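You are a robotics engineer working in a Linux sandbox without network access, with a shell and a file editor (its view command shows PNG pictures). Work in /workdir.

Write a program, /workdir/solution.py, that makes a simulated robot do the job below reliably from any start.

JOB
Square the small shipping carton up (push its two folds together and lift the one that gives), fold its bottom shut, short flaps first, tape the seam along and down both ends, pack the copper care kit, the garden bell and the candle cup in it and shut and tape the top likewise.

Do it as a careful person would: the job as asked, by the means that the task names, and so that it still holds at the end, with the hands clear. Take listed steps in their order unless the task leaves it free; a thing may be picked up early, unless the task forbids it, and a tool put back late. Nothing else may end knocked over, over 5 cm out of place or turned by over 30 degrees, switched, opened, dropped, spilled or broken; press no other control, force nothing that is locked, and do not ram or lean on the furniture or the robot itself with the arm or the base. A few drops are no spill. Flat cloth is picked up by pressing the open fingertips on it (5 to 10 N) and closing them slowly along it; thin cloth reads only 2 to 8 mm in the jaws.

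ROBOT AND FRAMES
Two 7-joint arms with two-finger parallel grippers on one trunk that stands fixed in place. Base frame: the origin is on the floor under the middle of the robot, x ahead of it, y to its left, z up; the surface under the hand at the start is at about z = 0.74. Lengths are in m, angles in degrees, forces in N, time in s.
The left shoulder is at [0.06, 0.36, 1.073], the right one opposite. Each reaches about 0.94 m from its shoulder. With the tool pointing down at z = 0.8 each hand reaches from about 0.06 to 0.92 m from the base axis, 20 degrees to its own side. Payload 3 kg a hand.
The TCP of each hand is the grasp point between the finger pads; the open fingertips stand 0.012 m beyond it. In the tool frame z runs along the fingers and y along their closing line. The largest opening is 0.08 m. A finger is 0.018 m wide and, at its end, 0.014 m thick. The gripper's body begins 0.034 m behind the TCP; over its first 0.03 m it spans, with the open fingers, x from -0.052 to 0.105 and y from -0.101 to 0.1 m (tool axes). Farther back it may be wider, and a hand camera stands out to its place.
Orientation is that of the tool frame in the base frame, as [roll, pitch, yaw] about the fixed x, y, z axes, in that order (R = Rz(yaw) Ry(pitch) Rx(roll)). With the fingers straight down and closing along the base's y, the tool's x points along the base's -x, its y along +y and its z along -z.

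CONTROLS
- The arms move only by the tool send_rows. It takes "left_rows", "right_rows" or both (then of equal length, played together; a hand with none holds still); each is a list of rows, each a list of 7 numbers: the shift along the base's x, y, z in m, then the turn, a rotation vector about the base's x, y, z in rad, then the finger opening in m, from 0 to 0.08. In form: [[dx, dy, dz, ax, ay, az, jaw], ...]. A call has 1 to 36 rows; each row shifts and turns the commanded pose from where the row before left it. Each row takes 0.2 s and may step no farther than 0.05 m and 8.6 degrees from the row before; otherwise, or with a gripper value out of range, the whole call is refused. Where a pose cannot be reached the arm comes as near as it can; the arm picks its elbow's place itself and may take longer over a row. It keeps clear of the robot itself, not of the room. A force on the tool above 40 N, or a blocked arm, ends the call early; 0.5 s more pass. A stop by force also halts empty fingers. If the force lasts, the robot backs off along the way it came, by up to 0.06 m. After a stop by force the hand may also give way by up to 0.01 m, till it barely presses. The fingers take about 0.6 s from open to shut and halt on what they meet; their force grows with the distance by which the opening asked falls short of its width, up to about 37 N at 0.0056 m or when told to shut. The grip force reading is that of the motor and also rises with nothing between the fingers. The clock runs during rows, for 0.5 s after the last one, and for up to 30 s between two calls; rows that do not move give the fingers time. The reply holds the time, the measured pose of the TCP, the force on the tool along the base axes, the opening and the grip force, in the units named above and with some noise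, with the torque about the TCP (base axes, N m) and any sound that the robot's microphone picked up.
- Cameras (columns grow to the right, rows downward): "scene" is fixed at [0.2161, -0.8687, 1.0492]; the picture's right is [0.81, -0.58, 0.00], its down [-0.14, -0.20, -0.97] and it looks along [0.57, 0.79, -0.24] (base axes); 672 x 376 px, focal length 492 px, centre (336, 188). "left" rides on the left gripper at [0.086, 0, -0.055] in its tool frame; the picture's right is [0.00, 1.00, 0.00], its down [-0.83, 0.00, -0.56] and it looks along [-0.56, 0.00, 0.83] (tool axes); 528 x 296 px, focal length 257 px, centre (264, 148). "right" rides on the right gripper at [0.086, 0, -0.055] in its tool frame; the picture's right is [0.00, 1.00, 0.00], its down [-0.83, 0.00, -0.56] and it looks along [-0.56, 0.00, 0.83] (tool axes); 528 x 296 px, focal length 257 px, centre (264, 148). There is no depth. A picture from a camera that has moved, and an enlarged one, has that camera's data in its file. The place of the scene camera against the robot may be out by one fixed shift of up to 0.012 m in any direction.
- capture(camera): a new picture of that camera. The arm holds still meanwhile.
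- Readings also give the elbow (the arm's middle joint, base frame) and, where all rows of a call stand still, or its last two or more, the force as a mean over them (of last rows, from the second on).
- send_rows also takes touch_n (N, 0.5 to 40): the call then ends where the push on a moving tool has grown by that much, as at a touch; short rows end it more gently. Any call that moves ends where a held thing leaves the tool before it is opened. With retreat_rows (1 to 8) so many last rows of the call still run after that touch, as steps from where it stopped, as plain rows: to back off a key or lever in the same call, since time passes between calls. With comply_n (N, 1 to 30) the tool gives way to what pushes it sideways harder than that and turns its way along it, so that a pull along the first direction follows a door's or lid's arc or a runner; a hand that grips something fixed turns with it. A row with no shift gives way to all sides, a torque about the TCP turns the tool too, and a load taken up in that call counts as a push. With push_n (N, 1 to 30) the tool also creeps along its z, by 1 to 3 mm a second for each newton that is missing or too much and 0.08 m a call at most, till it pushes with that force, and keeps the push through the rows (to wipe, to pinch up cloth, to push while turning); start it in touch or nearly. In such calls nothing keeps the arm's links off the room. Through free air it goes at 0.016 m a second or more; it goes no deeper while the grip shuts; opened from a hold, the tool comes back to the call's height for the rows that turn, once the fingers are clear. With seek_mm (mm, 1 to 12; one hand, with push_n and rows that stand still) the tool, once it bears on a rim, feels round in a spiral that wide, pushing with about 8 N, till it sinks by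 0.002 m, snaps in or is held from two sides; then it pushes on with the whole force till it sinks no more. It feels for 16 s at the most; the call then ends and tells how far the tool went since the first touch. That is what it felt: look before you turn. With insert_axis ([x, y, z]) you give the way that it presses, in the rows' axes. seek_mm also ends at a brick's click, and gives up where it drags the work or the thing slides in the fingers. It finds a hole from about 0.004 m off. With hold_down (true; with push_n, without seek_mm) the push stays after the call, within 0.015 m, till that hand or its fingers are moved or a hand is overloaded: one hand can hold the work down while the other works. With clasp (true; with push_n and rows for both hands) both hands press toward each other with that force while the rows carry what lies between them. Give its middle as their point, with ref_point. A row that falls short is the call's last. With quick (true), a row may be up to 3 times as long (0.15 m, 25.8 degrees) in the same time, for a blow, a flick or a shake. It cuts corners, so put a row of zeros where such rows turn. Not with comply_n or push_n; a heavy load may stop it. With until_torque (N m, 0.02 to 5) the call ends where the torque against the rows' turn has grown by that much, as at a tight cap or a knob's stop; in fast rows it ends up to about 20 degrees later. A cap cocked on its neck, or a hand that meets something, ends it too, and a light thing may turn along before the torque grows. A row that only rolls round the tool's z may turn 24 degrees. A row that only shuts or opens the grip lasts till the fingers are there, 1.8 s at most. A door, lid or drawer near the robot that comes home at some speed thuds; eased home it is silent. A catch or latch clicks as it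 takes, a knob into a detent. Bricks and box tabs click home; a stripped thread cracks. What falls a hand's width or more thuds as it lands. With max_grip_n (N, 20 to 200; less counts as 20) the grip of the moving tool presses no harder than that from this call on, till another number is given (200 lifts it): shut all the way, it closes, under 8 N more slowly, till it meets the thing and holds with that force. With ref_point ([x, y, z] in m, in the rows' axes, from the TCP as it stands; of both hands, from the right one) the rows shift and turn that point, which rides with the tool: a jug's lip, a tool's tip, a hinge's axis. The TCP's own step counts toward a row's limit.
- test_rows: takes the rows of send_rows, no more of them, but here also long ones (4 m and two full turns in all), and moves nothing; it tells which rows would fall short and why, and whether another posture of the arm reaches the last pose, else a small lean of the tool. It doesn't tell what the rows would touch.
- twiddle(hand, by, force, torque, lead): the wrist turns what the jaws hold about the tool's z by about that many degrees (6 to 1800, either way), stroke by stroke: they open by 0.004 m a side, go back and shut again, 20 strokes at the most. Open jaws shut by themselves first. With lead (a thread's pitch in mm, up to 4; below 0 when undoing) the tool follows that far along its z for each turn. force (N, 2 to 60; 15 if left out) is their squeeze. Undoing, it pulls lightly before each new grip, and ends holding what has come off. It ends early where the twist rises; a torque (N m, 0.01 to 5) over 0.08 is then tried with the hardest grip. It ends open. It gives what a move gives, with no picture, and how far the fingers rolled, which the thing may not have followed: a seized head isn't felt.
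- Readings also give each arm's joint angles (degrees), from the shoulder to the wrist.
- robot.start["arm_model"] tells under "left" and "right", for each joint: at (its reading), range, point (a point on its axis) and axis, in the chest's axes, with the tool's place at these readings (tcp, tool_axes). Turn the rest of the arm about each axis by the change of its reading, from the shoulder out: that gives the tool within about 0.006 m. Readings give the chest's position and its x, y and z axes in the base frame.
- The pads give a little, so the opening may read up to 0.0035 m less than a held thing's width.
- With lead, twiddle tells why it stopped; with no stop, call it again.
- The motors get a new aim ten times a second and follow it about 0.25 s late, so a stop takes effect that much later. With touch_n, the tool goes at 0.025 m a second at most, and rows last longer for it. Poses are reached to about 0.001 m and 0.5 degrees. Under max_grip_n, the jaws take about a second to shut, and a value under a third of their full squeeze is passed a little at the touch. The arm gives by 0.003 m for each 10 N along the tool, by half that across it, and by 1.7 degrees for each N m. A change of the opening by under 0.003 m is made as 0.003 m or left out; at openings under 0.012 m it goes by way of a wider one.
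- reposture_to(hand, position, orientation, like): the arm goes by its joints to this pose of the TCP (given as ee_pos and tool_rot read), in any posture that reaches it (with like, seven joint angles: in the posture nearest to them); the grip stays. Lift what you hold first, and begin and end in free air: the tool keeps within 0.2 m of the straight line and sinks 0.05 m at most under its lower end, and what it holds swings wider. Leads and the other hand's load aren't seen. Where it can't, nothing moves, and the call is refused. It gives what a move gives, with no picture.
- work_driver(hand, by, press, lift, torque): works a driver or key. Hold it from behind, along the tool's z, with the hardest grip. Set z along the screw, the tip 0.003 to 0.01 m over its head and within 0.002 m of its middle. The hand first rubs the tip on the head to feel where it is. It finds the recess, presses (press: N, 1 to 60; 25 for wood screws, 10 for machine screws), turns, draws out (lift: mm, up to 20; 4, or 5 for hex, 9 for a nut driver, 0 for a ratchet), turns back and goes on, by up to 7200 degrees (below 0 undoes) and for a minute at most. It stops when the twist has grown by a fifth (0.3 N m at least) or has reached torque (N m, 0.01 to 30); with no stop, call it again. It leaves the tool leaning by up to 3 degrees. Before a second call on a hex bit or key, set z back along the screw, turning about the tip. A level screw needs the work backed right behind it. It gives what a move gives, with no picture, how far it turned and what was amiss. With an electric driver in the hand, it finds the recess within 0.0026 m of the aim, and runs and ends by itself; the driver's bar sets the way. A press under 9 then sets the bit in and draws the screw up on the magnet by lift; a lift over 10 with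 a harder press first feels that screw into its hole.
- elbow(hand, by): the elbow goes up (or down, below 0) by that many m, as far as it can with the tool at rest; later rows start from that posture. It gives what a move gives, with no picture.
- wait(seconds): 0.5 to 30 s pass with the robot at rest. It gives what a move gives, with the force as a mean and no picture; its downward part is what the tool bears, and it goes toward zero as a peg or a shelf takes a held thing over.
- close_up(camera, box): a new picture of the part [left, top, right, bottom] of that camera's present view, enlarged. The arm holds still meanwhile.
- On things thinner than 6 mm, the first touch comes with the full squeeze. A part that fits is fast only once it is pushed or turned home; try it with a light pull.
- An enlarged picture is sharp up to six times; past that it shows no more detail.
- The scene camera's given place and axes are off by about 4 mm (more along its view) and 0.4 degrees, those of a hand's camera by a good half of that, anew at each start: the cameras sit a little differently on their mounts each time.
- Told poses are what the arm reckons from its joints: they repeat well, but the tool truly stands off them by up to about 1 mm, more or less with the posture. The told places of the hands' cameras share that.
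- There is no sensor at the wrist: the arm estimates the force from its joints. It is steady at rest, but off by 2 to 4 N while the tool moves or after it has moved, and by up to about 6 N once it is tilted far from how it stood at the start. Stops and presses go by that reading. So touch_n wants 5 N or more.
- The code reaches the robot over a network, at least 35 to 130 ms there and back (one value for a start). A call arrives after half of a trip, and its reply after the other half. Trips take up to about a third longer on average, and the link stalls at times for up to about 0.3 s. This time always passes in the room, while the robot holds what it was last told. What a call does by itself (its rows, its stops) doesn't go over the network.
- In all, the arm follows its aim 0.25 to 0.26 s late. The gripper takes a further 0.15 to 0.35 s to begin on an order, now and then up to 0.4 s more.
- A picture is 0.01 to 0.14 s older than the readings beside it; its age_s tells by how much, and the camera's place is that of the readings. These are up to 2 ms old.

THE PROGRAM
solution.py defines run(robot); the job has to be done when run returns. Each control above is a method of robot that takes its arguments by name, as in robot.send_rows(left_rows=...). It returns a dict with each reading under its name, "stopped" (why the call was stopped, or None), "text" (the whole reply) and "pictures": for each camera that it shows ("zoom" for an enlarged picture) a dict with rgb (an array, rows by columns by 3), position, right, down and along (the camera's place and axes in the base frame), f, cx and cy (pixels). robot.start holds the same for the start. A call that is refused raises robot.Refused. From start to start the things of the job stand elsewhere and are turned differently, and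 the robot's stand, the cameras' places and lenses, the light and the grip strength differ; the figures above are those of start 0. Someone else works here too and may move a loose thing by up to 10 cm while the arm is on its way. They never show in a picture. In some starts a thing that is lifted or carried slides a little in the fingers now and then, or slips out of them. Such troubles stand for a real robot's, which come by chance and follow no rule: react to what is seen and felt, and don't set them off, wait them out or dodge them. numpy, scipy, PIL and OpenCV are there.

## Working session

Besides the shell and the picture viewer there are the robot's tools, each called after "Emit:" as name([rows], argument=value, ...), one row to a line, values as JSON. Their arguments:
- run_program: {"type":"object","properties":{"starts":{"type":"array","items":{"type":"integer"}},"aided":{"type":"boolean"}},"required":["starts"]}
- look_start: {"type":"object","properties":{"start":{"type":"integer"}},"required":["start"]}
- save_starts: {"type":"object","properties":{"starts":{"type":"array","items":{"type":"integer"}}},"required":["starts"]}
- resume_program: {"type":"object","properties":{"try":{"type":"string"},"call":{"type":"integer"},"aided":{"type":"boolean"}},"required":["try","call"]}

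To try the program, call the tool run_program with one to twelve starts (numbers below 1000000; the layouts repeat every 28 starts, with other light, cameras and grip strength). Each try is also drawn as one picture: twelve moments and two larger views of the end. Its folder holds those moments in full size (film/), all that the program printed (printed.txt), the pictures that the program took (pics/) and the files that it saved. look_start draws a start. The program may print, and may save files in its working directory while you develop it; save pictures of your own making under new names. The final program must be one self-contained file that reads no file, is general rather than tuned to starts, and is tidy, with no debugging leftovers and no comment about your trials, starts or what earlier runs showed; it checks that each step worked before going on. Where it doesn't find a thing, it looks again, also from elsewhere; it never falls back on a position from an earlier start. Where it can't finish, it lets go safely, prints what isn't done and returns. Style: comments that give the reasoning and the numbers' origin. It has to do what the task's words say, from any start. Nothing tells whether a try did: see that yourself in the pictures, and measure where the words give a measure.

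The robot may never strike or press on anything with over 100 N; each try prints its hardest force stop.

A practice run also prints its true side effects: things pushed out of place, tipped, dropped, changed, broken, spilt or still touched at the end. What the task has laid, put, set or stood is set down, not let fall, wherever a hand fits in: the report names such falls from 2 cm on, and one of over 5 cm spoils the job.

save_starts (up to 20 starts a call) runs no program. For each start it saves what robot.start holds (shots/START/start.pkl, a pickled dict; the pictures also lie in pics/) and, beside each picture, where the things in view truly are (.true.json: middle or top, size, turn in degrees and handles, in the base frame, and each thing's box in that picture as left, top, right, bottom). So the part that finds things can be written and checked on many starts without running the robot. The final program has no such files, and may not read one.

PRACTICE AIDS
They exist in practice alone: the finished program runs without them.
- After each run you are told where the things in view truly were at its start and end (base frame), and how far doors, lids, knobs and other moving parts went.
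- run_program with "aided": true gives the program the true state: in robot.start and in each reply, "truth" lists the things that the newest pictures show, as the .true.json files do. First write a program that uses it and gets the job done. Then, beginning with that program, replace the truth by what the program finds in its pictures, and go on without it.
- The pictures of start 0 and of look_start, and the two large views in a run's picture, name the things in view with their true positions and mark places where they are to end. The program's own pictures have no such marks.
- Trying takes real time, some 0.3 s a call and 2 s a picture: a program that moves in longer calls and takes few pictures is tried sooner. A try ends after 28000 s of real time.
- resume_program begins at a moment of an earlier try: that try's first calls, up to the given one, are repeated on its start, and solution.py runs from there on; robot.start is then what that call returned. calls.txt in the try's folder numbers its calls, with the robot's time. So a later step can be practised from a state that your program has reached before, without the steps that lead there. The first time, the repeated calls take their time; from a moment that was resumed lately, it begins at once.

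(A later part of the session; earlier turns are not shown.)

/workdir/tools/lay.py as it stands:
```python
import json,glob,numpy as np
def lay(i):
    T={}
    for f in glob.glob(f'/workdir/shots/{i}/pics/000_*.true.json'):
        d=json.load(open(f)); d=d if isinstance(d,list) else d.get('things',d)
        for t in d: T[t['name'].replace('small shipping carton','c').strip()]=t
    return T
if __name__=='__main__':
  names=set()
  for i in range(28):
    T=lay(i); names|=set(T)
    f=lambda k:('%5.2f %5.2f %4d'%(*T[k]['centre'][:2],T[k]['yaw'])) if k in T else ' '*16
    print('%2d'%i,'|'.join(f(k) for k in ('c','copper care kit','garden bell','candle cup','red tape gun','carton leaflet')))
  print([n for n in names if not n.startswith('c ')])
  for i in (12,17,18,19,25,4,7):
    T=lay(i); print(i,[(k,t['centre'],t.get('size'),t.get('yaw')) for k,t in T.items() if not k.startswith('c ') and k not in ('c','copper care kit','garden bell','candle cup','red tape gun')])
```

```bash
cd /workdir && cat tools/lib0.py && ls ex tools
```

```text
import numpy as np, time
from scipy.spatial.transform import Rotation as Rot
from PIL import Image
np.set_printoptions(precision=4,suppress=True,linewidth=160)
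def A(*a): return np.array(a if len(a)>1 else a[0],float)
def unit(v): v=np.asarray(v,float); return v/np.linalg.norm(v)
def rv(v): return Rot.from_rotvec(v).as_matrix()
def rot(axis,deg): return rv(unit(axis)*np.radians(deg))
def logR(R): return Rot.from_matrix(R).as_rotvec()
def frame(z,y=None,x=None):
    z=unit(z)
    if y is not None:
        y=np.asarray(y,float); y=unit(y-z*(y@z)); x=np.cross(y,z)
    else:
        x=np.asarray(x,float); x=unit(x-z*(x@z)); y=np.cross(z,x)
    return np.column_stack([x,y,z])
DOWN=np.diag([-1.,1,-1])
EX,EY,EZ=np.eye(3)
class Bot:
    def __init__(s,robot):
        s.r=robot; s.last=robot.start; s.cmd={}; s.jaw={}; s.truth={}
        s.note(robot.start)
        for h in 'LR': s.cmd[h]=s.pose(h); s.jaw[h]=s.gap(h)
    def n(s,h): return {'L':'left','R':'right'}[h]
    def note(s,r):
        if 'left_ee_pos' in r: s.last=r
        for t in r.get('truth',[]) or []: s.truth[t['name'].replace('small shipping carton','c').strip()]=t
        return r
    def pose(s,h): return A(s.last[s.n(h)+'_ee_pos']),Rot.from_euler('xyz',s.last[s.n(h)+'_tool_rot'],degrees=True).as_matrix()
    def gap(s,h): return s.last[s.n(h)+'_finger_gap']
    def force(s,h): return A(s.last[s.n(h)+'_ft_force'])
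    def q(s,h): return A(s.last[s.n(h)+'_joint angles'])
    def show(s,tag,hs='LR',q=False):
        for h in hs:
            p,R=s.pose(h)
            f=lambda v,n=1:'('+' '.join(f'{x:.{n}f}' for x in v)+')'
            print(f"[{s.last['time']:.0f}] {tag} {h} p={f(p,4)} e={f((p-s.cmd[h][0])*1000)} eR={np.degrees(np.linalg.norm(logR(R@s.cmd[h][1].T))):.1f} F={f(s.force(h))} T={f(s.last[s.n(h)+'_torque'],2)} g={s.gap(h)}"+(f" q={f(s.q(h),0)}" if q else ''))
    def path(s,v=0.2,w=35,**kw):
        """kw: L=[(p,R,jaw)...], R=[...] waypoints, same count; None entries keep."""
        way={h:kw.pop(h) for h in 'LR' if h in kw}
        cur={h:(s.cmd[h][0].copy(),s.cmd[h][1].copy(),s.jaw[h]) for h in way}
        seq={h:[] for h in way}
        for k in range(len(next(iter(way.values())))):
            tg={};n=1
            for h in way:
                t=list(way[h][k])+[None]*3
                tg[h]=tuple(cur[h][i] if t[i] is None else t[i] for i in range(3))
                n=max(n,np.ceil(np.linalg.norm(tg[h][0]-cur[h][0])/min(v*0.2,0.049)-1e-6),np.ceil(np.degrees(np.linalg.norm(logR(tg[h][1]@cur[h][1].T)))/min(w*0.2,8.4)-1e-6))
            n=int(n)
            for h in way:
                dp=(tg[h][0]-cur[h][0])/n; dr=logR(tg[h][1]@cur[h][1].T)/n
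                for i in range(n): seq[h].append(list(dp)+list(dr)+[float(tg[h][2])])
                cur[h]=tg[h]
        N=len(next(iter(seq.values())))
        for i in range(0,N,36):
            r=s.note(s.r.send_rows(**{s.n(h)+'_rows':[[float(x) for x in row] for row in seq[h][i:i+36]] for h in way},**kw))
            for h in way:
                p,R=s.cmd[h]
                for row in seq[h][i:i+36]: p=p+row[:3]; R=rv(row[3:6])@R
                s.cmd[h]=(p,R); s.jaw[h]=seq[h][i:i+36][-1][6]
            if r['stopped']:
                print('STOPPED',r['stopped'][:90])
                for h in way: s.cmd[h]=s.pose(h)
                return r
            extra=[l for l in r['text'].split('\n') if not l.startswith(('left_','right_','chest','time','left joints','right joints'))]
            extra=[l for l in extra if not l.startswith('stops so far')]
            if extra: print('   NOTE',' | '.join(extra))
            if 'commanded pose is now' in r['text'] or 'short' in r['text']:
                for h in way: s.cmd[h]=s.pose(h)
                return r
        return r
    def go(s,h,p=None,R=None,jaw=None,**kw): return s.path(**{h:[(None if p is None else A(p),R,jaw)]},**kw)
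    def cap(s,cam):
        r=s.note(s.r.capture(camera=cam)); return r['pictures'][cam]
    def zoom(s,cam,box):
        r=s.note(s.r.close_up(camera=cam,box=[int(b) for b in box])); return r['pictures']['zoom']
    def repost(s,h,p,R,like=None):
        kw={} if like is None else {'like':[float(x) for x in like]}
        r=s.note(s.r.reposture_to(hand=s.n(h),position=[float(x) for x in p],orientation=[float(x) for x in Rot.from_matrix(R).as_euler('xyz',degrees=True)],**kw))
        s.cmd[h]=(A(p),R); return r
def proj(pic,P):
    d=np.asarray(P,float)-A(pic['position'])
    z=d@A(pic['along'])
    return np.stack([pic['cx']+pic['f']*(d@A(pic['right']))/z,pic['cy']+pic['f']*(d@A(pic['down']))/z],-1)
CAMP=A(0.086,0,-0.055); CAMZ=unit([-0.5625,0,0.8268])
def campose(eye,target,right):
    """tool pose that puts hand camera at eye looking at target"""
    C=frame(A(target)-A(eye),y=right)      # x = up
    Ct=frame(CAMZ,y=[0,1,0])
    R=C@Ct.T
    return A(eye)-R@CAMP,R
def cstate(b,tag='',cam='scene',only=None):
    b.truth={}
    if cam: b.cap(cam)
    T=b.truth; c=T.get('c')
    s=f"  <{tag}> "
    if c: s+=f"c={c['centre']} yaw={c['yaw']} tilt={c['tilt']} "
    for k,t in sorted(T.items()):
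        if 'now' in t and (only is None or only in k): s+=''.join(w[0] for w in k.split()[1:])+f"={t['now']:.1f} "
    print(s)
def szoom(b,P,half=0.06):
    pic=b.r.start['pictures'].get('scene') or b.scene
    u=proj(pic,P); d=np.linalg.norm(A(P)-A(pic['position'])); w=pic['f']*half/d
    return b.zoom('scene',[max(0,u[0]-w*1.78),max(0,u[1]-w),min(672,u[0]+w*1.78),min(376,u[1]+w)])
def hzoom(b,h,P,z=3):
    p,R=b.pose(h); C=R@frame(CAMZ,y=[0,1,0])
    pic=dict(position=p+R@CAMP,along=C[:,2],right=C[:,1],down=-C[:,0],f=257,cx=264,cy=148)
    u=np.clip(proj(pic,P),[264/z,148/z],[528-264/z,296-148/z])
    return b.zoom(b.n(h),[u[0]-264/z,u[1]-148/z,u[0]+264/z,u[1]+148/z])
def pick_gun(b,du=0.035):
    for k in range(3):
        b.go('R',A(0.65,-0.5,0.98),DOWN,0.05); b.cap('right')
        t=b.truth['red tape gun']; H=A(t['handles'][0]); u=unit(A(t['centre'])-H); u=rot(EZ,-np.degrees(np.arctan2(18,94)))@u
        G=frame(EZ,x=u); R=G@DOWN; p=H+u*du
        b.path(R=[(p+EZ*0.08,R),(p,)],v=0.15); b.go('R',jaw=0.0)
        r=b.go('R',p+EZ*0.12,v=0.06)
        if b.gap('R')>0.015: return p,R
    raise Exception('no gun')
ROLLER=A(0.2368,-0.0324,0)
def grip(phi=26,du=0.04,w=-0.005):
    return A(du,0,w),frame(A(np.sin(np.radians(phi)),0,-np.cos(np.radians(phi))),x=EX)
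def gunG(t,th):
    "gun axes: travel along -t, nose tilted th toward +t"
    return frame(np.cross(t,EZ),x=t*np.sin(np.radians(th))-EZ*np.cos(np.radians(th)))
def gtool(G,roller,g): return roller+G@(g[0]-ROLLER),G@g[1]
def gunrep(b,g,tag='',cam='right'):
    if cam: b.truth.pop('red tape gun',None); b.cap(cam)
    t=b.truth.get('red tape gun')
    if not t: print('gun unseen'); return
    p,R=b.pose('R'); G=R@g[1].T; o=p-G@g[0]
    print(' gun',tag,'H',(G.T@(A(t['handles'][0])-o)*1000).round(1),'C',(G.T@(A(t['centre'])-o)*1000).round(1),t.get('yaw'),t.get('tilt'),'gap',b.gap('R'),b.last['right_grip_force'])
def pick2(b,g):
    b.go('R',A(0.65,-0.5,0.98),DOWN,0.05); b.cap('right')
    t=b.truth['red tape gun']; H=A(t['handles'][0]); u=unit(A(t['centre'])-H); u=rot(EZ,-np.degrees(np.arctan2(18,94)))@u
    G=frame(EZ,x=u); R=G@g[1]; p=H+G@g[0]
    q=b.q('R'); b.go('R',R=rot(EZ,-90)@DOWN,w=42); 
    if b.q('R')[6]>q[6]: b.go('R',R=DOWN,w=42); b.go('R',R=rot(EZ,90)@DOWN,w=42)
    b.go('R',p+EZ*0.1,R,w=42); b.show('pre','R',True)
    b.go('R',p+EZ*0.01,v=0.15); b.go('R',p,v=0.03); b.show('at','R'); b.go('R',jaw=0.0); b.show('shut','R'); gunrep(b,g,'shut')
    b.go('R',p+EZ*0.12,v=0.06); gunrep(b,g,'up')
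    return p,R
def cframe(b):
    c=A(b.truth['c']['centre']); c[2]=0.74; yaw=b.truth['c']['yaw']
    a=rot(EZ,yaw+90)@EX; l=np.cross(EZ,a)
    return (lambda x,y,z: c+a*x+l*y+EZ*z),a,l
TIP=A(-0.009,0,0.012)
def tcp(p,R): return p-R@TIP
def square(b):
    P,a,l=cframe(b)
    RL=rot(a,-5)@frame(-EZ,x=l); RR=rot(a,5)@frame(-EZ,x=-l)
    b.path(L=[(tcp(P(0,0.125,0.08),RL),RL,0.05)],R=[(tcp(P(0,-0.275,0.08),RR),RR,0.05)])
    b.path(L=[(tcp(P(0,0.115,0.0019),RL),RL)],R=[(tcp(P(0,-0.265,0.0098),RR),RR)],v=0.08)
    b.path(L=[(tcp(P(0,0.102,0.0019),RL),)],R=[(tcp(P(0,-0.252,0.0098),RR),)],v=0.02)
    def C(th,pre=0,dz=0): t=np.radians(th); return P(0,-0.11-0.15*np.cos(t)+pre,0.0036+0.001+0.15*np.sin(t)+dz)
    b.path(L=[(tcp(P(0,0.102+k,0.0019),RL),) for k in (0,0,.004,.008,.012)],R=[(tcp(C(th,pre),RR),) for th,pre in ((5,.008),(10,.006),(15,.003),(20,.001),(30,0.0))],v=0.04)
    RL2=rot(a,-33)@frame(-EZ,x=l)
    b.go('L',P(0,0.121,0.0005)-RL2@A(0.009,0,0.012),RL2,v=0.03)
    return P,a,l,C,RR
def boxpose(b):
    "centre, seam direction (left wall -> right wall or so)"
    L=A(b.truth['c left wall']['centre']); R=A(b.truth['c right wall']['centre'])
    return (L+R)/2,unit((L-R)*A(1,1,0))
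ex:
e1.py
e10.py
e11.py
e12.py
e13.py
e14.py
e15.py
e16.py
e17.py
e18.py
e19.py
e2.py
e20.py
e21.py
e22.py
e23.py
e24.py
e25.py
e26.py
e27.py
e28.py
e29.py
e3.py
e30.py
e31.py
e32.py
e33.py
e34.py
e4.py
e5.py
e6.py
e7.py
e8.py
e9.py

tools:
geo.py
k1.py
k2.py
k3.py
k4.py
k5.py
k6.py
k7.py
k8.py
k9.py
kin.py
last.sh
lay.py
lib0.py
mk.sh
mont.py
ortho.py
pv.py
```

```bash
cd /workdir && for e in 12 13 18 19; do echo "#### e$e"; cat ex/e$e.py; done
```

```text
#### e12
def run(robot):
    b=Bot(robot)
    P,a,l,C,RR=square(b)
    def C2(th,dr,sh=0): t=np.radians(th); r=0.15+dr; return P(0,-0.11-r*np.cos(t)-sh,0.0036+r*np.sin(t))
    b.go('L',b.cmd['L'][0]+EZ*0.002)
    b.path(R=[(tcp(C2(t,d),RR),) for t,d in zip((45,60,75,90,97),(-.001,-.002,-.003,-.006,-.010))],v=0.08)
    b.show(97); cstate(b,97,only='wall')
    b.go('L',b.cmd['L'][0]+l*0.05+EZ*0.02,v=0.1); b.show('free'); cstate(b,'free',only='wall'); b.go('L',b.cmd['L'][0]+l*0.15+EZ*0.25)
    for T in (1,5,10,20,30):
        sh=-(A(b.truth['c']['centre'])-P(0,0,0))@l
        if T>1: b.path(R=[(tcp(C2(th,d,sh),RR),) for th,d in ((50,0.03),(50,0),(70,-0.003),(90,-0.006))],v=0.15)
        b.path(R=[(tcp(C2(th,d,sh),RR),) for th,d in ((110,-.006),(125,-.005))],v=0.1)
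        b.note(robot.wait(seconds=T)); b.show(T,'R'); cstate(b,'held',only='left wall'); sh=-(A(b.truth['c']['centre'])-P(0,0,0))@l
        b.path(R=[(tcp(C2(th,d,sh),RR),) for th,d in ((110,-0.003),(90,-0.003),(70,0),(50,0.002),(45,0.03))],v=0.15); cstate(b,'rel',only='left wall')
    b.note(robot.wait(seconds=30)); cstate(b,'rel',only='wall')
#### e13
def run(robot):
    b=Bot(robot); cstate(b,'0',only='left wall')
    P,a,l=cframe(b); th=np.radians(b.truth['c left wall']['now'])
    h0=0.108; c0=P(0,-0.075/np.tan(th),0.0786)
    Rs={};offs={}
    for h,sg in (('L',1),('R',-1)):
        Rs[h]=rot(a,-sg*75)@frame(-EZ,x=sg*l); offs[h]=-a*0.02+EZ*(h0-0.0786)-l*(h0-0.0786)/np.tan(th)
    def pose(h,c,Q,gap): sg=1 if h=='L' else -1; return (tcp(c+Q@(offs[h]+l*sg*(0.1136+gap)),Q@Rs[h]),Q@Rs[h],0.03)
    def both(seq,**k): return b.path(**{h:[pose(h,*s) for s in seq] for h in 'LR'},**k)
    I=np.eye(3)
    both([(c0+EZ*0.1,I,0.04),(c0,I,0.015)]); b.show('pre',q=True)
    both([(c0,I,-0.0035)],v=0.02); b.show('clasp'); cstate(b,'clasp',only='left wall')
    c1=A(0.68,-0.1,0.74+0.1305)
    both([(c0+EZ*0.04,I,-0.0035)]+[(c1+EZ*0.035,rot(l,t),-0.0035) for t in (30,60,90)],v=0.1,w=25); b.show('turned',q=True); cstate(b,'turned',only='left wall')
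    Q=rot(l,90)
    both([(c1+EZ*0.001,Q,-0.0035)],v=0.04); b.show('down')
    both([(c1+EZ*0.001,Q,0.02)],v=0.03); cstate(b,'free')
    b.path(L=[(b.cmd['L'][0]+EY*0.05+EZ*0.15,)],R=[(b.cmd['R'][0]-EY*0.05+EZ*0.15,)])
    b.path(L=[(A(0.6,0.15,1.1),DOWN)],R=[(A(0.6,-0.35,1.1),DOWN)]); b.show('end',q=True); cstate(b,'end'); print(b.truth['c inside'])
#### e18
def run(robot):
    b=Bot(robot); cstate(b,'0',only='bottom')
    C=(A(b.truth['c left wall']['centre'])+A(b.truth['c right wall']['centre']))/2; l=EY; s=EX
    zs=C[2]+0.052
    def pose(h,d,u,jaw=0.08):
        sg=1 if h=='L' else -1
        return A(C[0],C[1],zs+u+0.012)+l*sg*(0.11-d+jaw/2),DOWN,jaw
    def both(seq,**k): return b.path(**{h:[pose(h,*x) for x in seq] for h in 'LR'},**k)
    both([(-0.035,0.1),(-0.035,0.055)]); b.show('pre',q=True)
    for x in ((0,0.055),(0.03,0.04),(0.03,0.0),(0.03,-0.02),(0.025,-0.036),(0.018,-0.036,0.04),(0.012,-0.036,0.025),(0.008,-0.036,0.014)):
        both([x],v=0.04); b.show(x); cstate(b,x,only='t bottom')
    b.cap('left')
    both([(0.025,-0.036,0.06),(0.03,0.05)],v=0.06); cstate(b,'rel',only='bottom')
    b.note(robot.wait(seconds=10)); cstate(b,'rel10',only='bottom')
#### e19
def run(robot):
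    b=Bot(robot); cstate(b,'0',only='bottom')
    C,s=boxpose(b); n=np.cross(s,EZ); yw=np.degrees(np.arctan2(s[1],s[0]))
    b.path(L=[(A(0.62,0.25,1.08),)],R=[(A(0.7,-0.22,1.08),)])
    off=n*0.0768+EZ*0.118; R0=rot(EZ,yw)@DOWN
    b.go('R',C+off+EZ*0.05,R0,0.04); b.go('R',C+off,v=0.08); b.go('R',jaw=0); b.show('pinch','R',True)
    C1=A(0.68,-0.12,C[2])
    b.path(R=[(C+(C1-C)*t+rot(EZ,-t*yw)@off,rot(EZ,-t*yw)@R0) for t in np.arange(1,7)/6],v=0.1,w=25); b.go('R',jaw=0.04); b.go('R',b.cmd['R'][0]+EZ*0.06); cstate(b,'yawed',only='bottom')
    C,s=boxpose(b); print(C,s); l=np.cross(EZ,s)
    zs=C[2]+0.0555
    def pose(h,i,u,tilt=45):
        sg=1 if h=='L' else -1
        R=rot(s,-sg*(90-tilt))@frame(-EZ,x=sg*l)
        p=A(C[0],C[1],zs+u)+l*sg*(0.075-i)
        return p-R@A(0.009,0,0.012),R,0.06
    def both(seq,**k): return b.path(**{h:[pose(h,*x) for x in seq] for h in 'LR'},**k)
    both([(-0.06,0.12),(-0.03,0.05)]); b.show('pre',q=True)
    for i,u in ((-0.005,0.05),(0.025,0.04),(0.045,0.02),(0.05,0.003),(0.05,0.0)):
        both([(i,u)],v=0.04); b.show((i,u)); cstate(b,(i,u),only='bottom')
    b.note(robot.wait(seconds=10))
    both([(0.045,0.025),(0.01,0.05),(-0.03,0.09)],v=0.06); cstate(b,'rel',only='bottom')
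    C,s=boxpose(b); print(C,s); l=np.cross(EZ,s)
    RS=rot(l,-30)@frame(-EZ,y=l)
    def ps(x,u,jaw=0.08): return A(C[0],C[1],zs+u)+s*x-RS@A(0.009,0,0.012),RS,jaw
    b.path(R=[(A(0.65,-0.45,1.1),DOWN)],L=[ps(-0.08,0.1)]); b.show('preS','L',True)
    for u,j in ((0.03,0.08),(0.01,0.07),(0.002,0.06),(0.0,0.06)):
        b.path(L=[ps(-0.08,u,j)],v=0.05); b.show('S','L'); cstate(b,'S',only='bottom')
```

```bash
cd /workdir && for e in 29 31 32 33 34; do echo "#### e$e"; cat ex/e$e.py; done; python3 tools/lay.py | head -40
```

```text
#### e29
def run(robot):
    b=Bot(robot); b.jaw['R']=0; b.scene=b.cap('scene')
    C=A(0.677,-0.1215,0.871); s=EX; l=EY
    g=grip()
    zt=C[2]+0.0555+0.0036
    def gp(x,z,th=0): return gtool(gunG(s,th),A(C[0],C[1],zt+z)+s*x,g)
    def rest(tag): b.show(tag,'R',True)
    RL=rot(s,-40)@frame(-EZ,x=l)
    def lp(u): return A(C[0],C[1],zt+u)+s*0.02+l*0.06-RL@A(0.009,0,0.012),RL,0.06
    b.go('L',b.cmd['L'][0]+EZ*0.06+EY*0.05); b.go('L',R=DOWN); b.path(L=[lp(0.03)]); b.path(L=[lp(-0.011)],v=0.04); b.show('hold','L',True)
    b.path(R=[gp(-0.045,0.007)],v=0.03)
    r=b.note(robot.elbow(hand='right',by=0.3))
    b.path(R=[gp(-0.10,0.008,10),gp(-0.1136,0.008,14)],v=0.03,w=20); 
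    for p in ((-0.12,0.006,24),(-0.122,0.003,37),(-0.123,0.001,50),(-0.123,-0.002,62),(-0.120,-0.008,64),(-0.117,-0.015,64),(-0.115,-0.022,64),(-0.114,-0.03,64),(-0.113,-0.038,64),(-0.112,-0.046,64),(-0.111,-0.054,63),(-0.11,-0.062,62)):
        b.path(R=[gp(*p)],v=0.02,w=15); rest(p)
    szoom(b,A(0.56,-0.12,0.89),0.08)
    for x,th in ((-0.124,50),(-0.126,44),(-0.127,40),(-0.128,37),(-0.129,34),(-0.16,34)):
        b.path(R=[gp(x,-0.062,th)],v=0.03,w=15); b.show((x,th),'R',True)
    b.path(R=[gp(-0.17,0.05,20)],v=0.1)
    szoom(b,A(0.56,-0.12,0.89),0.08)
#### e31
def flip_pose(h,c,ang,tilt,gap,half=0.0786):
    sg=1 if h=='L' else -1
    R=rot(EY,ang)@rot(EX,-sg*(90-tilt))@frame(-EZ,x=sg*EY)
    tip=c+EY*sg*(half+gap+0.009*abs(np.sin(np.radians(tilt))))
    return tip-R@A(0,0,0.012),R,0.05
def run(robot):
    b=Bot(robot); b.jaw['R']=0; b.scene=b.cap('scene'); cstate(b,'0',cam='scene')
    C,s=boxpose(b); print(C,s)
    b.go('L',b.cmd['L'][0]+EZ*0.06+EY*0.05); b.go('L',A(0.6,0.2,1.05),DOWN)
    g=grip(); G=frame(EZ,x=rot(EZ,10)@EX); R=G@g[1]; p=A(0.6747,-0.5325,0.764)
    b.path(R=[(A(0.55,-0.4,1.15),)]); b.show('mid','R',True)
    b.path(R=[(p+EZ*0.15,R)]); b.show('over','R',True)
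    b.path(R=[(p+EZ*0.012,)],v=0.1); b.path(R=[(p+EZ*0.001,)],v=0.03); b.show('down','R',True); b.go('R',jaw=0.05); b.go('R',p+EZ*0.15)
    b.go('R',A(0.62,-0.4,1.0),rot(EZ,90)@DOWN); b.show('clear','R',True)
    c=lambda z:A(C[0],C[1],0.74+z)
    def both(seq,**k): return b.path(**{h:[flip_pose(h,c(z),a,t,g) for a,t,z,g in seq] for h in 'LR'},**k)
    both([(0,35,0.2,0.06),(0,35,0.093,0.02)]); b.show('pre',q=True)
    both([(0,35,0.093,-0.0035)],v=0.02); b.show('clasp',q=True); cstate(b,'clasp',only='xx')
    both([(0,35,0.13,-0.0035),(20,25,0.17,-0.0035),(45,14,0.19,-0.0035),(90,0,0.2,-0.0035)],v=0.1,w=25); b.show('mid',q=True); cstate(b,'mid',only='xx')
    both([(135,-14,0.19,-0.0035),(160,-22,0.17,-0.0035),(180,-28,0.13,-0.0035)],v=0.1,w=25); b.show('turned',q=True); cstate(b,'turned',only='xx')
    both([(180,-28,0.098,-0.0035)],v=0.04); b.show('down',q=True); cstate(b,'down',only='xx')
    both([(180,-28,0.098,0.02)],v=0.03); both([(180,-28,0.25,0.08)]); cstate(b,'free')
    b.path(L=[(A(0.62,0.15,1.08),rot(EZ,-90)@DOWN)],R=[(A(0.62,-0.39,1.08),rot(EZ,90)@DOWN)]); b.show('end',q=True); cstate(b,'end'); print(boxpose(b),b.truth['c inside'])
#### e32
def leanR(d,e): return rot(np.cross(d,EZ),e)@frame(-EZ,x=d)
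def run(robot):
    b=Bot(robot); b.scene=b.cap('scene'); cstate(b,'0',cam='scene',only='top')
    C=A(0.677,-0.121,0.74); s=EX; l=EY
    r=robot.test_rows(left_rows=[[0,0,0.05,0,0,0,0.05]]); print({k:v for k,v in r.items() if k!='pictures'})
    r=robot.test_rows(left_rows=[[0,0,0.05,0,0,0,0.05],[0.5,0,0,0,0,0,0.05],[-0.5,0,0,0,0,3,0.05],[0,0,0,0,0,3,0.05]]); print({k:v for k,v in r.items() if k!='pictures'})
    def pose(h,o,u,lean=25):
        sg=1 if h=='L' else -1
        R=rot(s,-sg*lean)@frame(-EZ,x=sg*l)
        p=C+EZ*(0.1146+u)+l*sg*(0.075+o)
        return p-R@A(0.009,0,0.012),R,0.06
    def both(seq,**k): return b.path(**{h:[pose(h,*x) for x in seq] for h in 'LR'},**k)
    both([(0,0.12),(-0.013,0.085),(-0.026,0.052)]); b.show('in',q=True); cstate(b,'in',only='top')
    both([(0.02,0.05),(0.045,0.028),(0.053,0),(0.046,-0.028)],v=0.08); b.show('bent',q=True); cstate(b,'bent',only='top')
    both([(0.05,0),(0.04,0.035),(0.02,0.06),(0.02,0.12)],v=0.1); cstate(b,'rel',only='top')
    b.path(L=[(A(0.65,0.15,1.05),DOWN)],R=[(A(0.55,-0.45,1.05),DOWN)])
    kit=A(0.715,0.345,0.74); d=-rot(EZ,86)@EX
    def carry(P,d,e,jaw,y,z,e2):
        R=leanR(d,e)
        b.go('L',P+EZ*0.12,R,jaw); b.show('over','L',True); b.go('L',P,v=0.1); b.go('L',jaw=0); b.show('grip','L',True); b.cap('left')
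        b.go('L',A(P[0],P[1],1.0),v=0.1); Q=C+l*y+EZ*z
        b.go('L',A(Q[0],Q[1],1.0),leanR(-l,e2)); b.show('above','L',True); b.cap('left')
        b.go('L',Q+EZ*0.015,v=0.06); b.show('low','L',True); cstate(b,'low',only='top'); b.go('L',Q,v=0.02); b.show('set','L',True); b.cap('left'); b.cap('scene')
        b.go('L',jaw=jaw); b.go('L',A(Q[0],Q[1],1.0),v=0.1); b.cap('left'); print([(k,t['centre'],t.get('yaw'),t.get('tilt')) for k,t in b.truth.items() if k[:2]!='c '])
    carry(kit+d*0.028+EZ*0.030,d,25,0.07,-0.03,0.047,35)
    carry(A(0.826,0.197,0.764),rot(EZ,-70)@EX,28,0.07,-0.033,0.061,28)
    carry(A(0.55,0.226,0.778),rot(EZ,-110)@EX,6,0.07,0.022,0.075,6)
    b.go('L',*campose(C+A(0,0.05,0.33),C,EX*-1)); b.cap('left'); cstate(b,'end')
#### e33
def longp(C,s,hz,h,i,u,lean=45):
    l=np.cross(EZ,s); sg=1 if h=='L' else -1
    R=rot(s,-sg*lean)@frame(-EZ,x=sg*l)
    p=A(C[0],C[1],hz+u)+l*sg*(0.075-i)
    return p-R@A(0.009,0,0.012),R,0.06
def boxpose(b):
    c=b.truth['c']; s=rot(EZ,c['yaw'])@EX; n=np.cross(s,EZ); th=np.radians(b.truth.get('c left wall',{}).get('now',87.4))
    C=A(c['centre'])+n*0.0768*np.sin(th)+s*0.0768*np.cos(th)
    return C,s
def yaw(b,C,n,hz,C1,d,R0):
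    off=n*0.0768+EZ*(hz+0.062-C[2])
    b.go('R',C+off+EZ*0.05,R0,0.05); b.go('R',C+off,v=0.08); b.go('R',jaw=0); b.show('pinch','R',True)
    b.path(R=[(C+(C1-C)*t+rot(EZ,t*d)@off,rot(EZ,t*d)@R0) for t in np.arange(1,7)/6],v=0.1,w=25); b.show('turned','R',True); b.go('R',jaw=0.04); b.go('R',b.cmd['R'][0]+EZ*0.06); cstate(b,'yawed')
def run(robot):
    b=Bot(robot); b.scene=b.cap('scene'); cstate(b,'0',cam='scene',only='top')
    C=A(0.677,-0.121,0.797); s=EX; hz=0.853
    def both(seq,**k): return b.path(**{h:[longp(C,s,hz,h,*x) for x in seq] for h in 'LR'},**k)
    b.go('L',A(0.65,0.1,1.08),DOWN)
    both([(-0.1,0.12,45),(-0.1,0.03,50),(-0.085,0.005,60)]); b.show('pre',q=True); cstate(b,'pre',only='top')
    both(((-0.05,0.012,60),(-0.03,0.03,60),(-0.005,0.05,50),(0.025,0.04,45),(0.04,0.028,45)),v=0.08)
    both([(0.01,0.05),(-0.03,0.06),(-0.05,0.13)],v=0.1); cstate(b,'rel',only='top')
    b.path(L=[(A(0.62,0.25,1.05),DOWN)],R=[(A(0.65,-0.25,1.05),DOWN)])
    yaw(b,C,-EY,hz,A(0.68,-0.12,C[2]),90,DOWN)
    C,l=boxpose(b); l*=np.sign(l[1]); s=np.cross(l,EZ); print(C,l); zs=hz-0.0036
    def pose(h,d,u,jaw=0.08):
        sg=1 if h=='L' else -1
        return A(C[0],C[1],zs+u+0.012)+l*sg*(0.11-d+jaw/2)-s*0.012,frame(-EZ,x=-s),jaw
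    def both2(seq,**k): return b.path(**{h:[pose(h,*x) for x in seq] for h in 'LR'},**k)
    b.go('R',A(0.68,-0.3,1.03),DOWN)
    both2([(-0.035,0.12),(-0.035,0.055)]); b.show('pre',q=True)
    both2([(0,0.055),(0.03,0.04),(0.03,0.0),(0.03,-0.02),(0.025,-0.036)],v=0.06); b.show('deep'); cstate(b,'deep',only='top')
    both2([(0.018,-0.036,0.055),(0.012,-0.036,0.043)],v=0.03); b.show('sq'); cstate(b,'sq',only='top'); b.cap('left')
    both2([(0.025,-0.036,0.07),(0.03,0.0),(0.03,0.12)],v=0.08); cstate(b,'rel')
    C,s=boxpose(b); s*=np.sign(s[1]); n=np.cross(s,EZ); yw=np.degrees(np.arctan2(s[1],s[0]))
    b.path(L=[(A(0.62,0.25,1.05),)],R=[(A(0.7,-0.22,1.03),)])
    yaw(b,C,n,hz,A(0.68,-0.10,C[2]),-yw,rot(EZ,yw)@DOWN)
    C,s=boxpose(b); s*=np.sign(s[0]); print(C,s); l=np.cross(EZ,s)
    both([(-0.06,0.12),(-0.04,0.05)]); both([(-0.005,0.05),(0.025,0.04),(0.045,0.02),(0.05,0.003),(0.05,0.0)],v=0.05); b.show('long'); cstate(b,'long',only='top')
    b.note(robot.wait(seconds=10))
    both([(0.045,0.025),(0.01,0.05),(-0.03,0.09)],v=0.06); cstate(b,'rel',only='top')
    C,s=boxpose(b); s*=np.sign(s[0]); print(C,s); l=np.cross(EZ,s)
    RS=rot(l,-30)@frame(-EZ,y=l)
    def ps(x,u,jaw=0.08): return A(C[0],C[1],hz+u)+s*x-RS@A(0.009,0,0.012),RS,jaw
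    b.path(R=[(A(0.65,-0.45,1.05),DOWN)],L=[ps(-0.08,0.1)]); b.show('preS','L',True)
    b.path(L=[ps(-0.08,u,j) for u,j in ((0.03,0.08),(0.01,0.07),(0.002,0.06),(-0.008,0.06))],v=0.05); b.show('S','L'); cstate(b,'S')
    g=grip(); p0,R0=pick2(b,g)
    zt=hz+0.0035
    def gp(x,z,th=0): return gtool(gunG(s,th),A(C[0],C[1],zt+z)+s*x,g)
    b.path(R=[(A(0.7,-0.4,1.1),)])
    p,R=gp(0.14,0.03); b.path(R=[(p-l*0.15,R),(p,)],w=30); b.show('over','R',True)
    b.path(R=[gp(0.14,-0.055)],v=0.08); b.show('by','R',True)
    b.path(R=[gp(0.116,-0.055)],v=0.02); b.show('wall'); cstate(b,'wall',only='top')
    for x,z in ((0.116,-0.005),(0.112,0.005),(0.10,0.008),(0.02,0.008)):
        b.path(R=[gp(x,z)],v=0.03); b.show((x,z),'R',True)
    RL=rot(s,-40)@frame(-EZ,x=l)
    def lp(u): return A(C[0],C[1],zt+u)+s*0.02+l*0.06-RL@A(0.009,0,0.012),RL,0.06
    b.go('L',b.cmd['L'][0]+EZ*0.05-EX*0.03); b.go('L',b.cmd['L'][0]+EY*0.1); b.go('L',R=DOWN); b.path(L=[lp(0.03)]); b.path(L=[lp(-0.011)],v=0.04); b.show('hold','L',True)
    b.path(R=[gp(-0.045,0.007)],v=0.03)
    r=b.note(robot.elbow(hand='right',by=0.3)); b.show('elbow','R',True)
    b.path(R=[gp(-0.10,0.008,10),gp(-0.1136,0.008,14)],v=0.03,w=20); 
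    for p in ((-0.12,0.006,24),(-0.122,0.003,37),(-0.123,0.001,50),(-0.123,-0.002,62),(-0.120,-0.008,64),(-0.117,-0.015,64),(-0.115,-0.022,64),(-0.114,-0.03,64),(-0.113,-0.038,64),(-0.112,-0.046,64)):
        b.path(R=[gp(*p)],v=0.02,w=15); b.show(p,'R',True)
    b.path(R=[gp(-0.13,-0.046,55),gp(-0.16,-0.04,40),gp(-0.17,0.07,20)],v=0.06); b.show('cut','R',True)
    b.go('L',b.cmd['L'][0]+EZ*0.06+EY*0.05); b.go('L',*campose(A(0.68,0.05,1.06),A(0.68,-0.1,0.85),-EX)); cstate(b,'end',cam='left'); b.cap('scene')
#### e34
import json
def view(target,az,tilt,dist):
    R=rot(EZ,az)@rot(EY,34.2-tilt)@DOWN
    return A(target)-R@CAMZ*dist-R@CAMP,R
def run(robot):
    b=Bot(robot); log=[]
    def caps(*cams):
        for c in cams:
            r=robot.capture(camera=c); b.note(r); log.append(r['truth'])
    b.path(L=[(*view((0.72,0.10,0.74),0,22,0.52),0.08)],R=[(*view((0.72,-0.42,0.74),0,22,0.52),0.08)],v=0.24,w=42); b.show('ov',q=True); caps('left','right')
    t=b.truth['c']; c=A(t['centre'])-rot(EZ,t['yaw']+180)@EX*0.075
    OL=view((0.72,0.28,0.74),0,22,0.45); OR=view((0.72,-0.6,0.74),0,22,0.40)
    b.path(L=[OL],R=[view(c,-10,28,0.30)],v=0.24,w=42); b.show('a',q=True); caps('left','right')
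    b.path(R=[view(c,115,30,0.36)],v=0.24,w=42); b.show('b','R',q=True); caps('right')
    b.path(L=[view(c,10,28,0.30)],R=[OR],v=0.24,w=42); b.show('c',q=True); caps('left','right')
    b.path(L=[view(c,-115,30,0.36)],v=0.24,w=42); b.show('d','L',q=True); caps('left')
    W=A(0.68,-0.10,0.86)
    b.path(L=[view(W,-50,39,0.5)],R=[view(W,50,39,0.5)],v=0.24,w=42); b.show('home',q=True); caps('left','right')
    json.dump(log,open('truth.json','w'))
 0  0.71 -0.27  -80| 0.60 -0.06  -92| 0.69  0.04   49| 0.77 -0.06  167|                |                
 1  0.72 -0.19  -94| 0.64  0.14 -134| 0.64  0.01 -126| 0.81  0.14 -129|                |                
 2  0.74 -0.17  -90| 0.69  0.12   26| 0.78  0.12  -76| 0.81  0.21  146|                |                
 3  0.72 -0.22  -64| 0.75  0.05  -32| 0.87  0.02  -12| 0.71  0.17  -45|                |                
 4  0.74 -0.12  -90| 0.68  0.08 -103| 0.88  0.15 -125| 0.78  0.28 -101| 0.77 -0.56   10|                
 5  0.70 -0.11  -67| 0.73  0.30  -64| 0.74  0.08    8| 0.61  0.14  120| 0.75 -0.54   19| 1.00 -0.10  -78
 6  0.75 -0.16  -90| 0.72  0.04   18| 0.84  0.06 -103| 0.73  0.15  -70|                |                
 7  0.76 -0.19  -91| 0.80  0.23  109| 0.78  0.04  -12| 0.70  0.25   57|                |                
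 8  0.69 -0.15  -74| 0.80  0.21  -37| 0.85  0.04 -115| 0.67  0.24  140|                |                
 9  0.75 -0.16 -107| 0.67  0.11   24| 0.77  0.01  107| 0.55  0.14 -154| 0.72 -0.56   10|                
10  0.70 -0.21  -99| 0.60  0.01   36| 0.70 -0.02   57| 0.63  0.20   98| 0.72 -0.61   10|                
11  0.73 -0.10  -97| 0.81  0.12   89| 0.70  0.18  130| 0.59  0.12  153| 0.70 -0.53   17|                
12  0.70 -0.21  -81| 0.68  0.16  168| 0.75  0.00  -21| 0.82  0.15 -133|                |                
13  0.69 -0.19  -65| 0.89  0.17  173| 0.72  0.05  139| 0.67  0.18  -45|                |                
14  0.70 -0.17 -103| 0.68  0.09   22| 0.78  0.03 -163| 0.57  0.00 -108| 0.70 -0.65   17|                
15  0.72 -0.17 -113| 0.70  0.07 -130| 0.88 -0.04   36| 0.66  0.20  -12|                |                
16  0.73 -0.26 -106| 0.60  0.09 -166| 0.65 -0.05  115| 0.73  0.20 -156| 0.72 -0.66   10|                
17  0.65 -0.18  -97| 0.73  0.09    4| 0.69 -0.01   62| 0.72  0.19 -130|                |                
18  0.68 -0.17  -73| 0.65  0.03 -173| 0.77  0.15    9| 0.81  0.06  147|                |                
19  0.69 -0.07  -90| 0.69  0.22  -10| 0.59  0.17   28| 0.82  0.25  115| 0.72 -0.51   10| 1.03 -0.15  -90
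20  0.69 -0.07  -90| 0.71  0.34   86| 0.83  0.20  -48| 0.55  0.23 -122|                |                
21  0.69 -0.04  -77| 0.77  0.20 -148| 0.89  0.26  164| 0.64  0.16  141|                |                
22  0.72 -0.12  -84| 0.81  0.21  -77| 0.65  0.04  -82| 0.61  0.19 -146| 0.70 -0.46   11|                
23  0.69 -0.11  -94| 0.82  0.08  144| 0.76  0.33  106| 0.71  0.13 -168|                |                
24  0.74 -0.12  -90| 0.70  0.26  138| 0.73  0.13  176| 0.86  0.17 -140|                |                
25                 | 0.64  0.10  114| 0.79  0.04  -24| 0.78  0.18   85|                |                
26  0.72 -0.27  -90| 0.60  0.01    9| 0.71  0.05  152| 0.71 -0.08  115| 0.71 -0.68   -7|                
27  0.67 -0.14  -74| 0.67  0.14  -35| 0.82  0.07   56| 0.90  0.20  -89|                |                
['c', 'garden bell', 'carton leaflet', 'copper care kit', 'candle cup', 'red tape gun']
12 []
17 []
18 []
19 [('carton leaflet', [1.029, -0.15, 0.873], [0.42, 0.193, 0.265], -90.0)]
25 []
4 []
7 []
```

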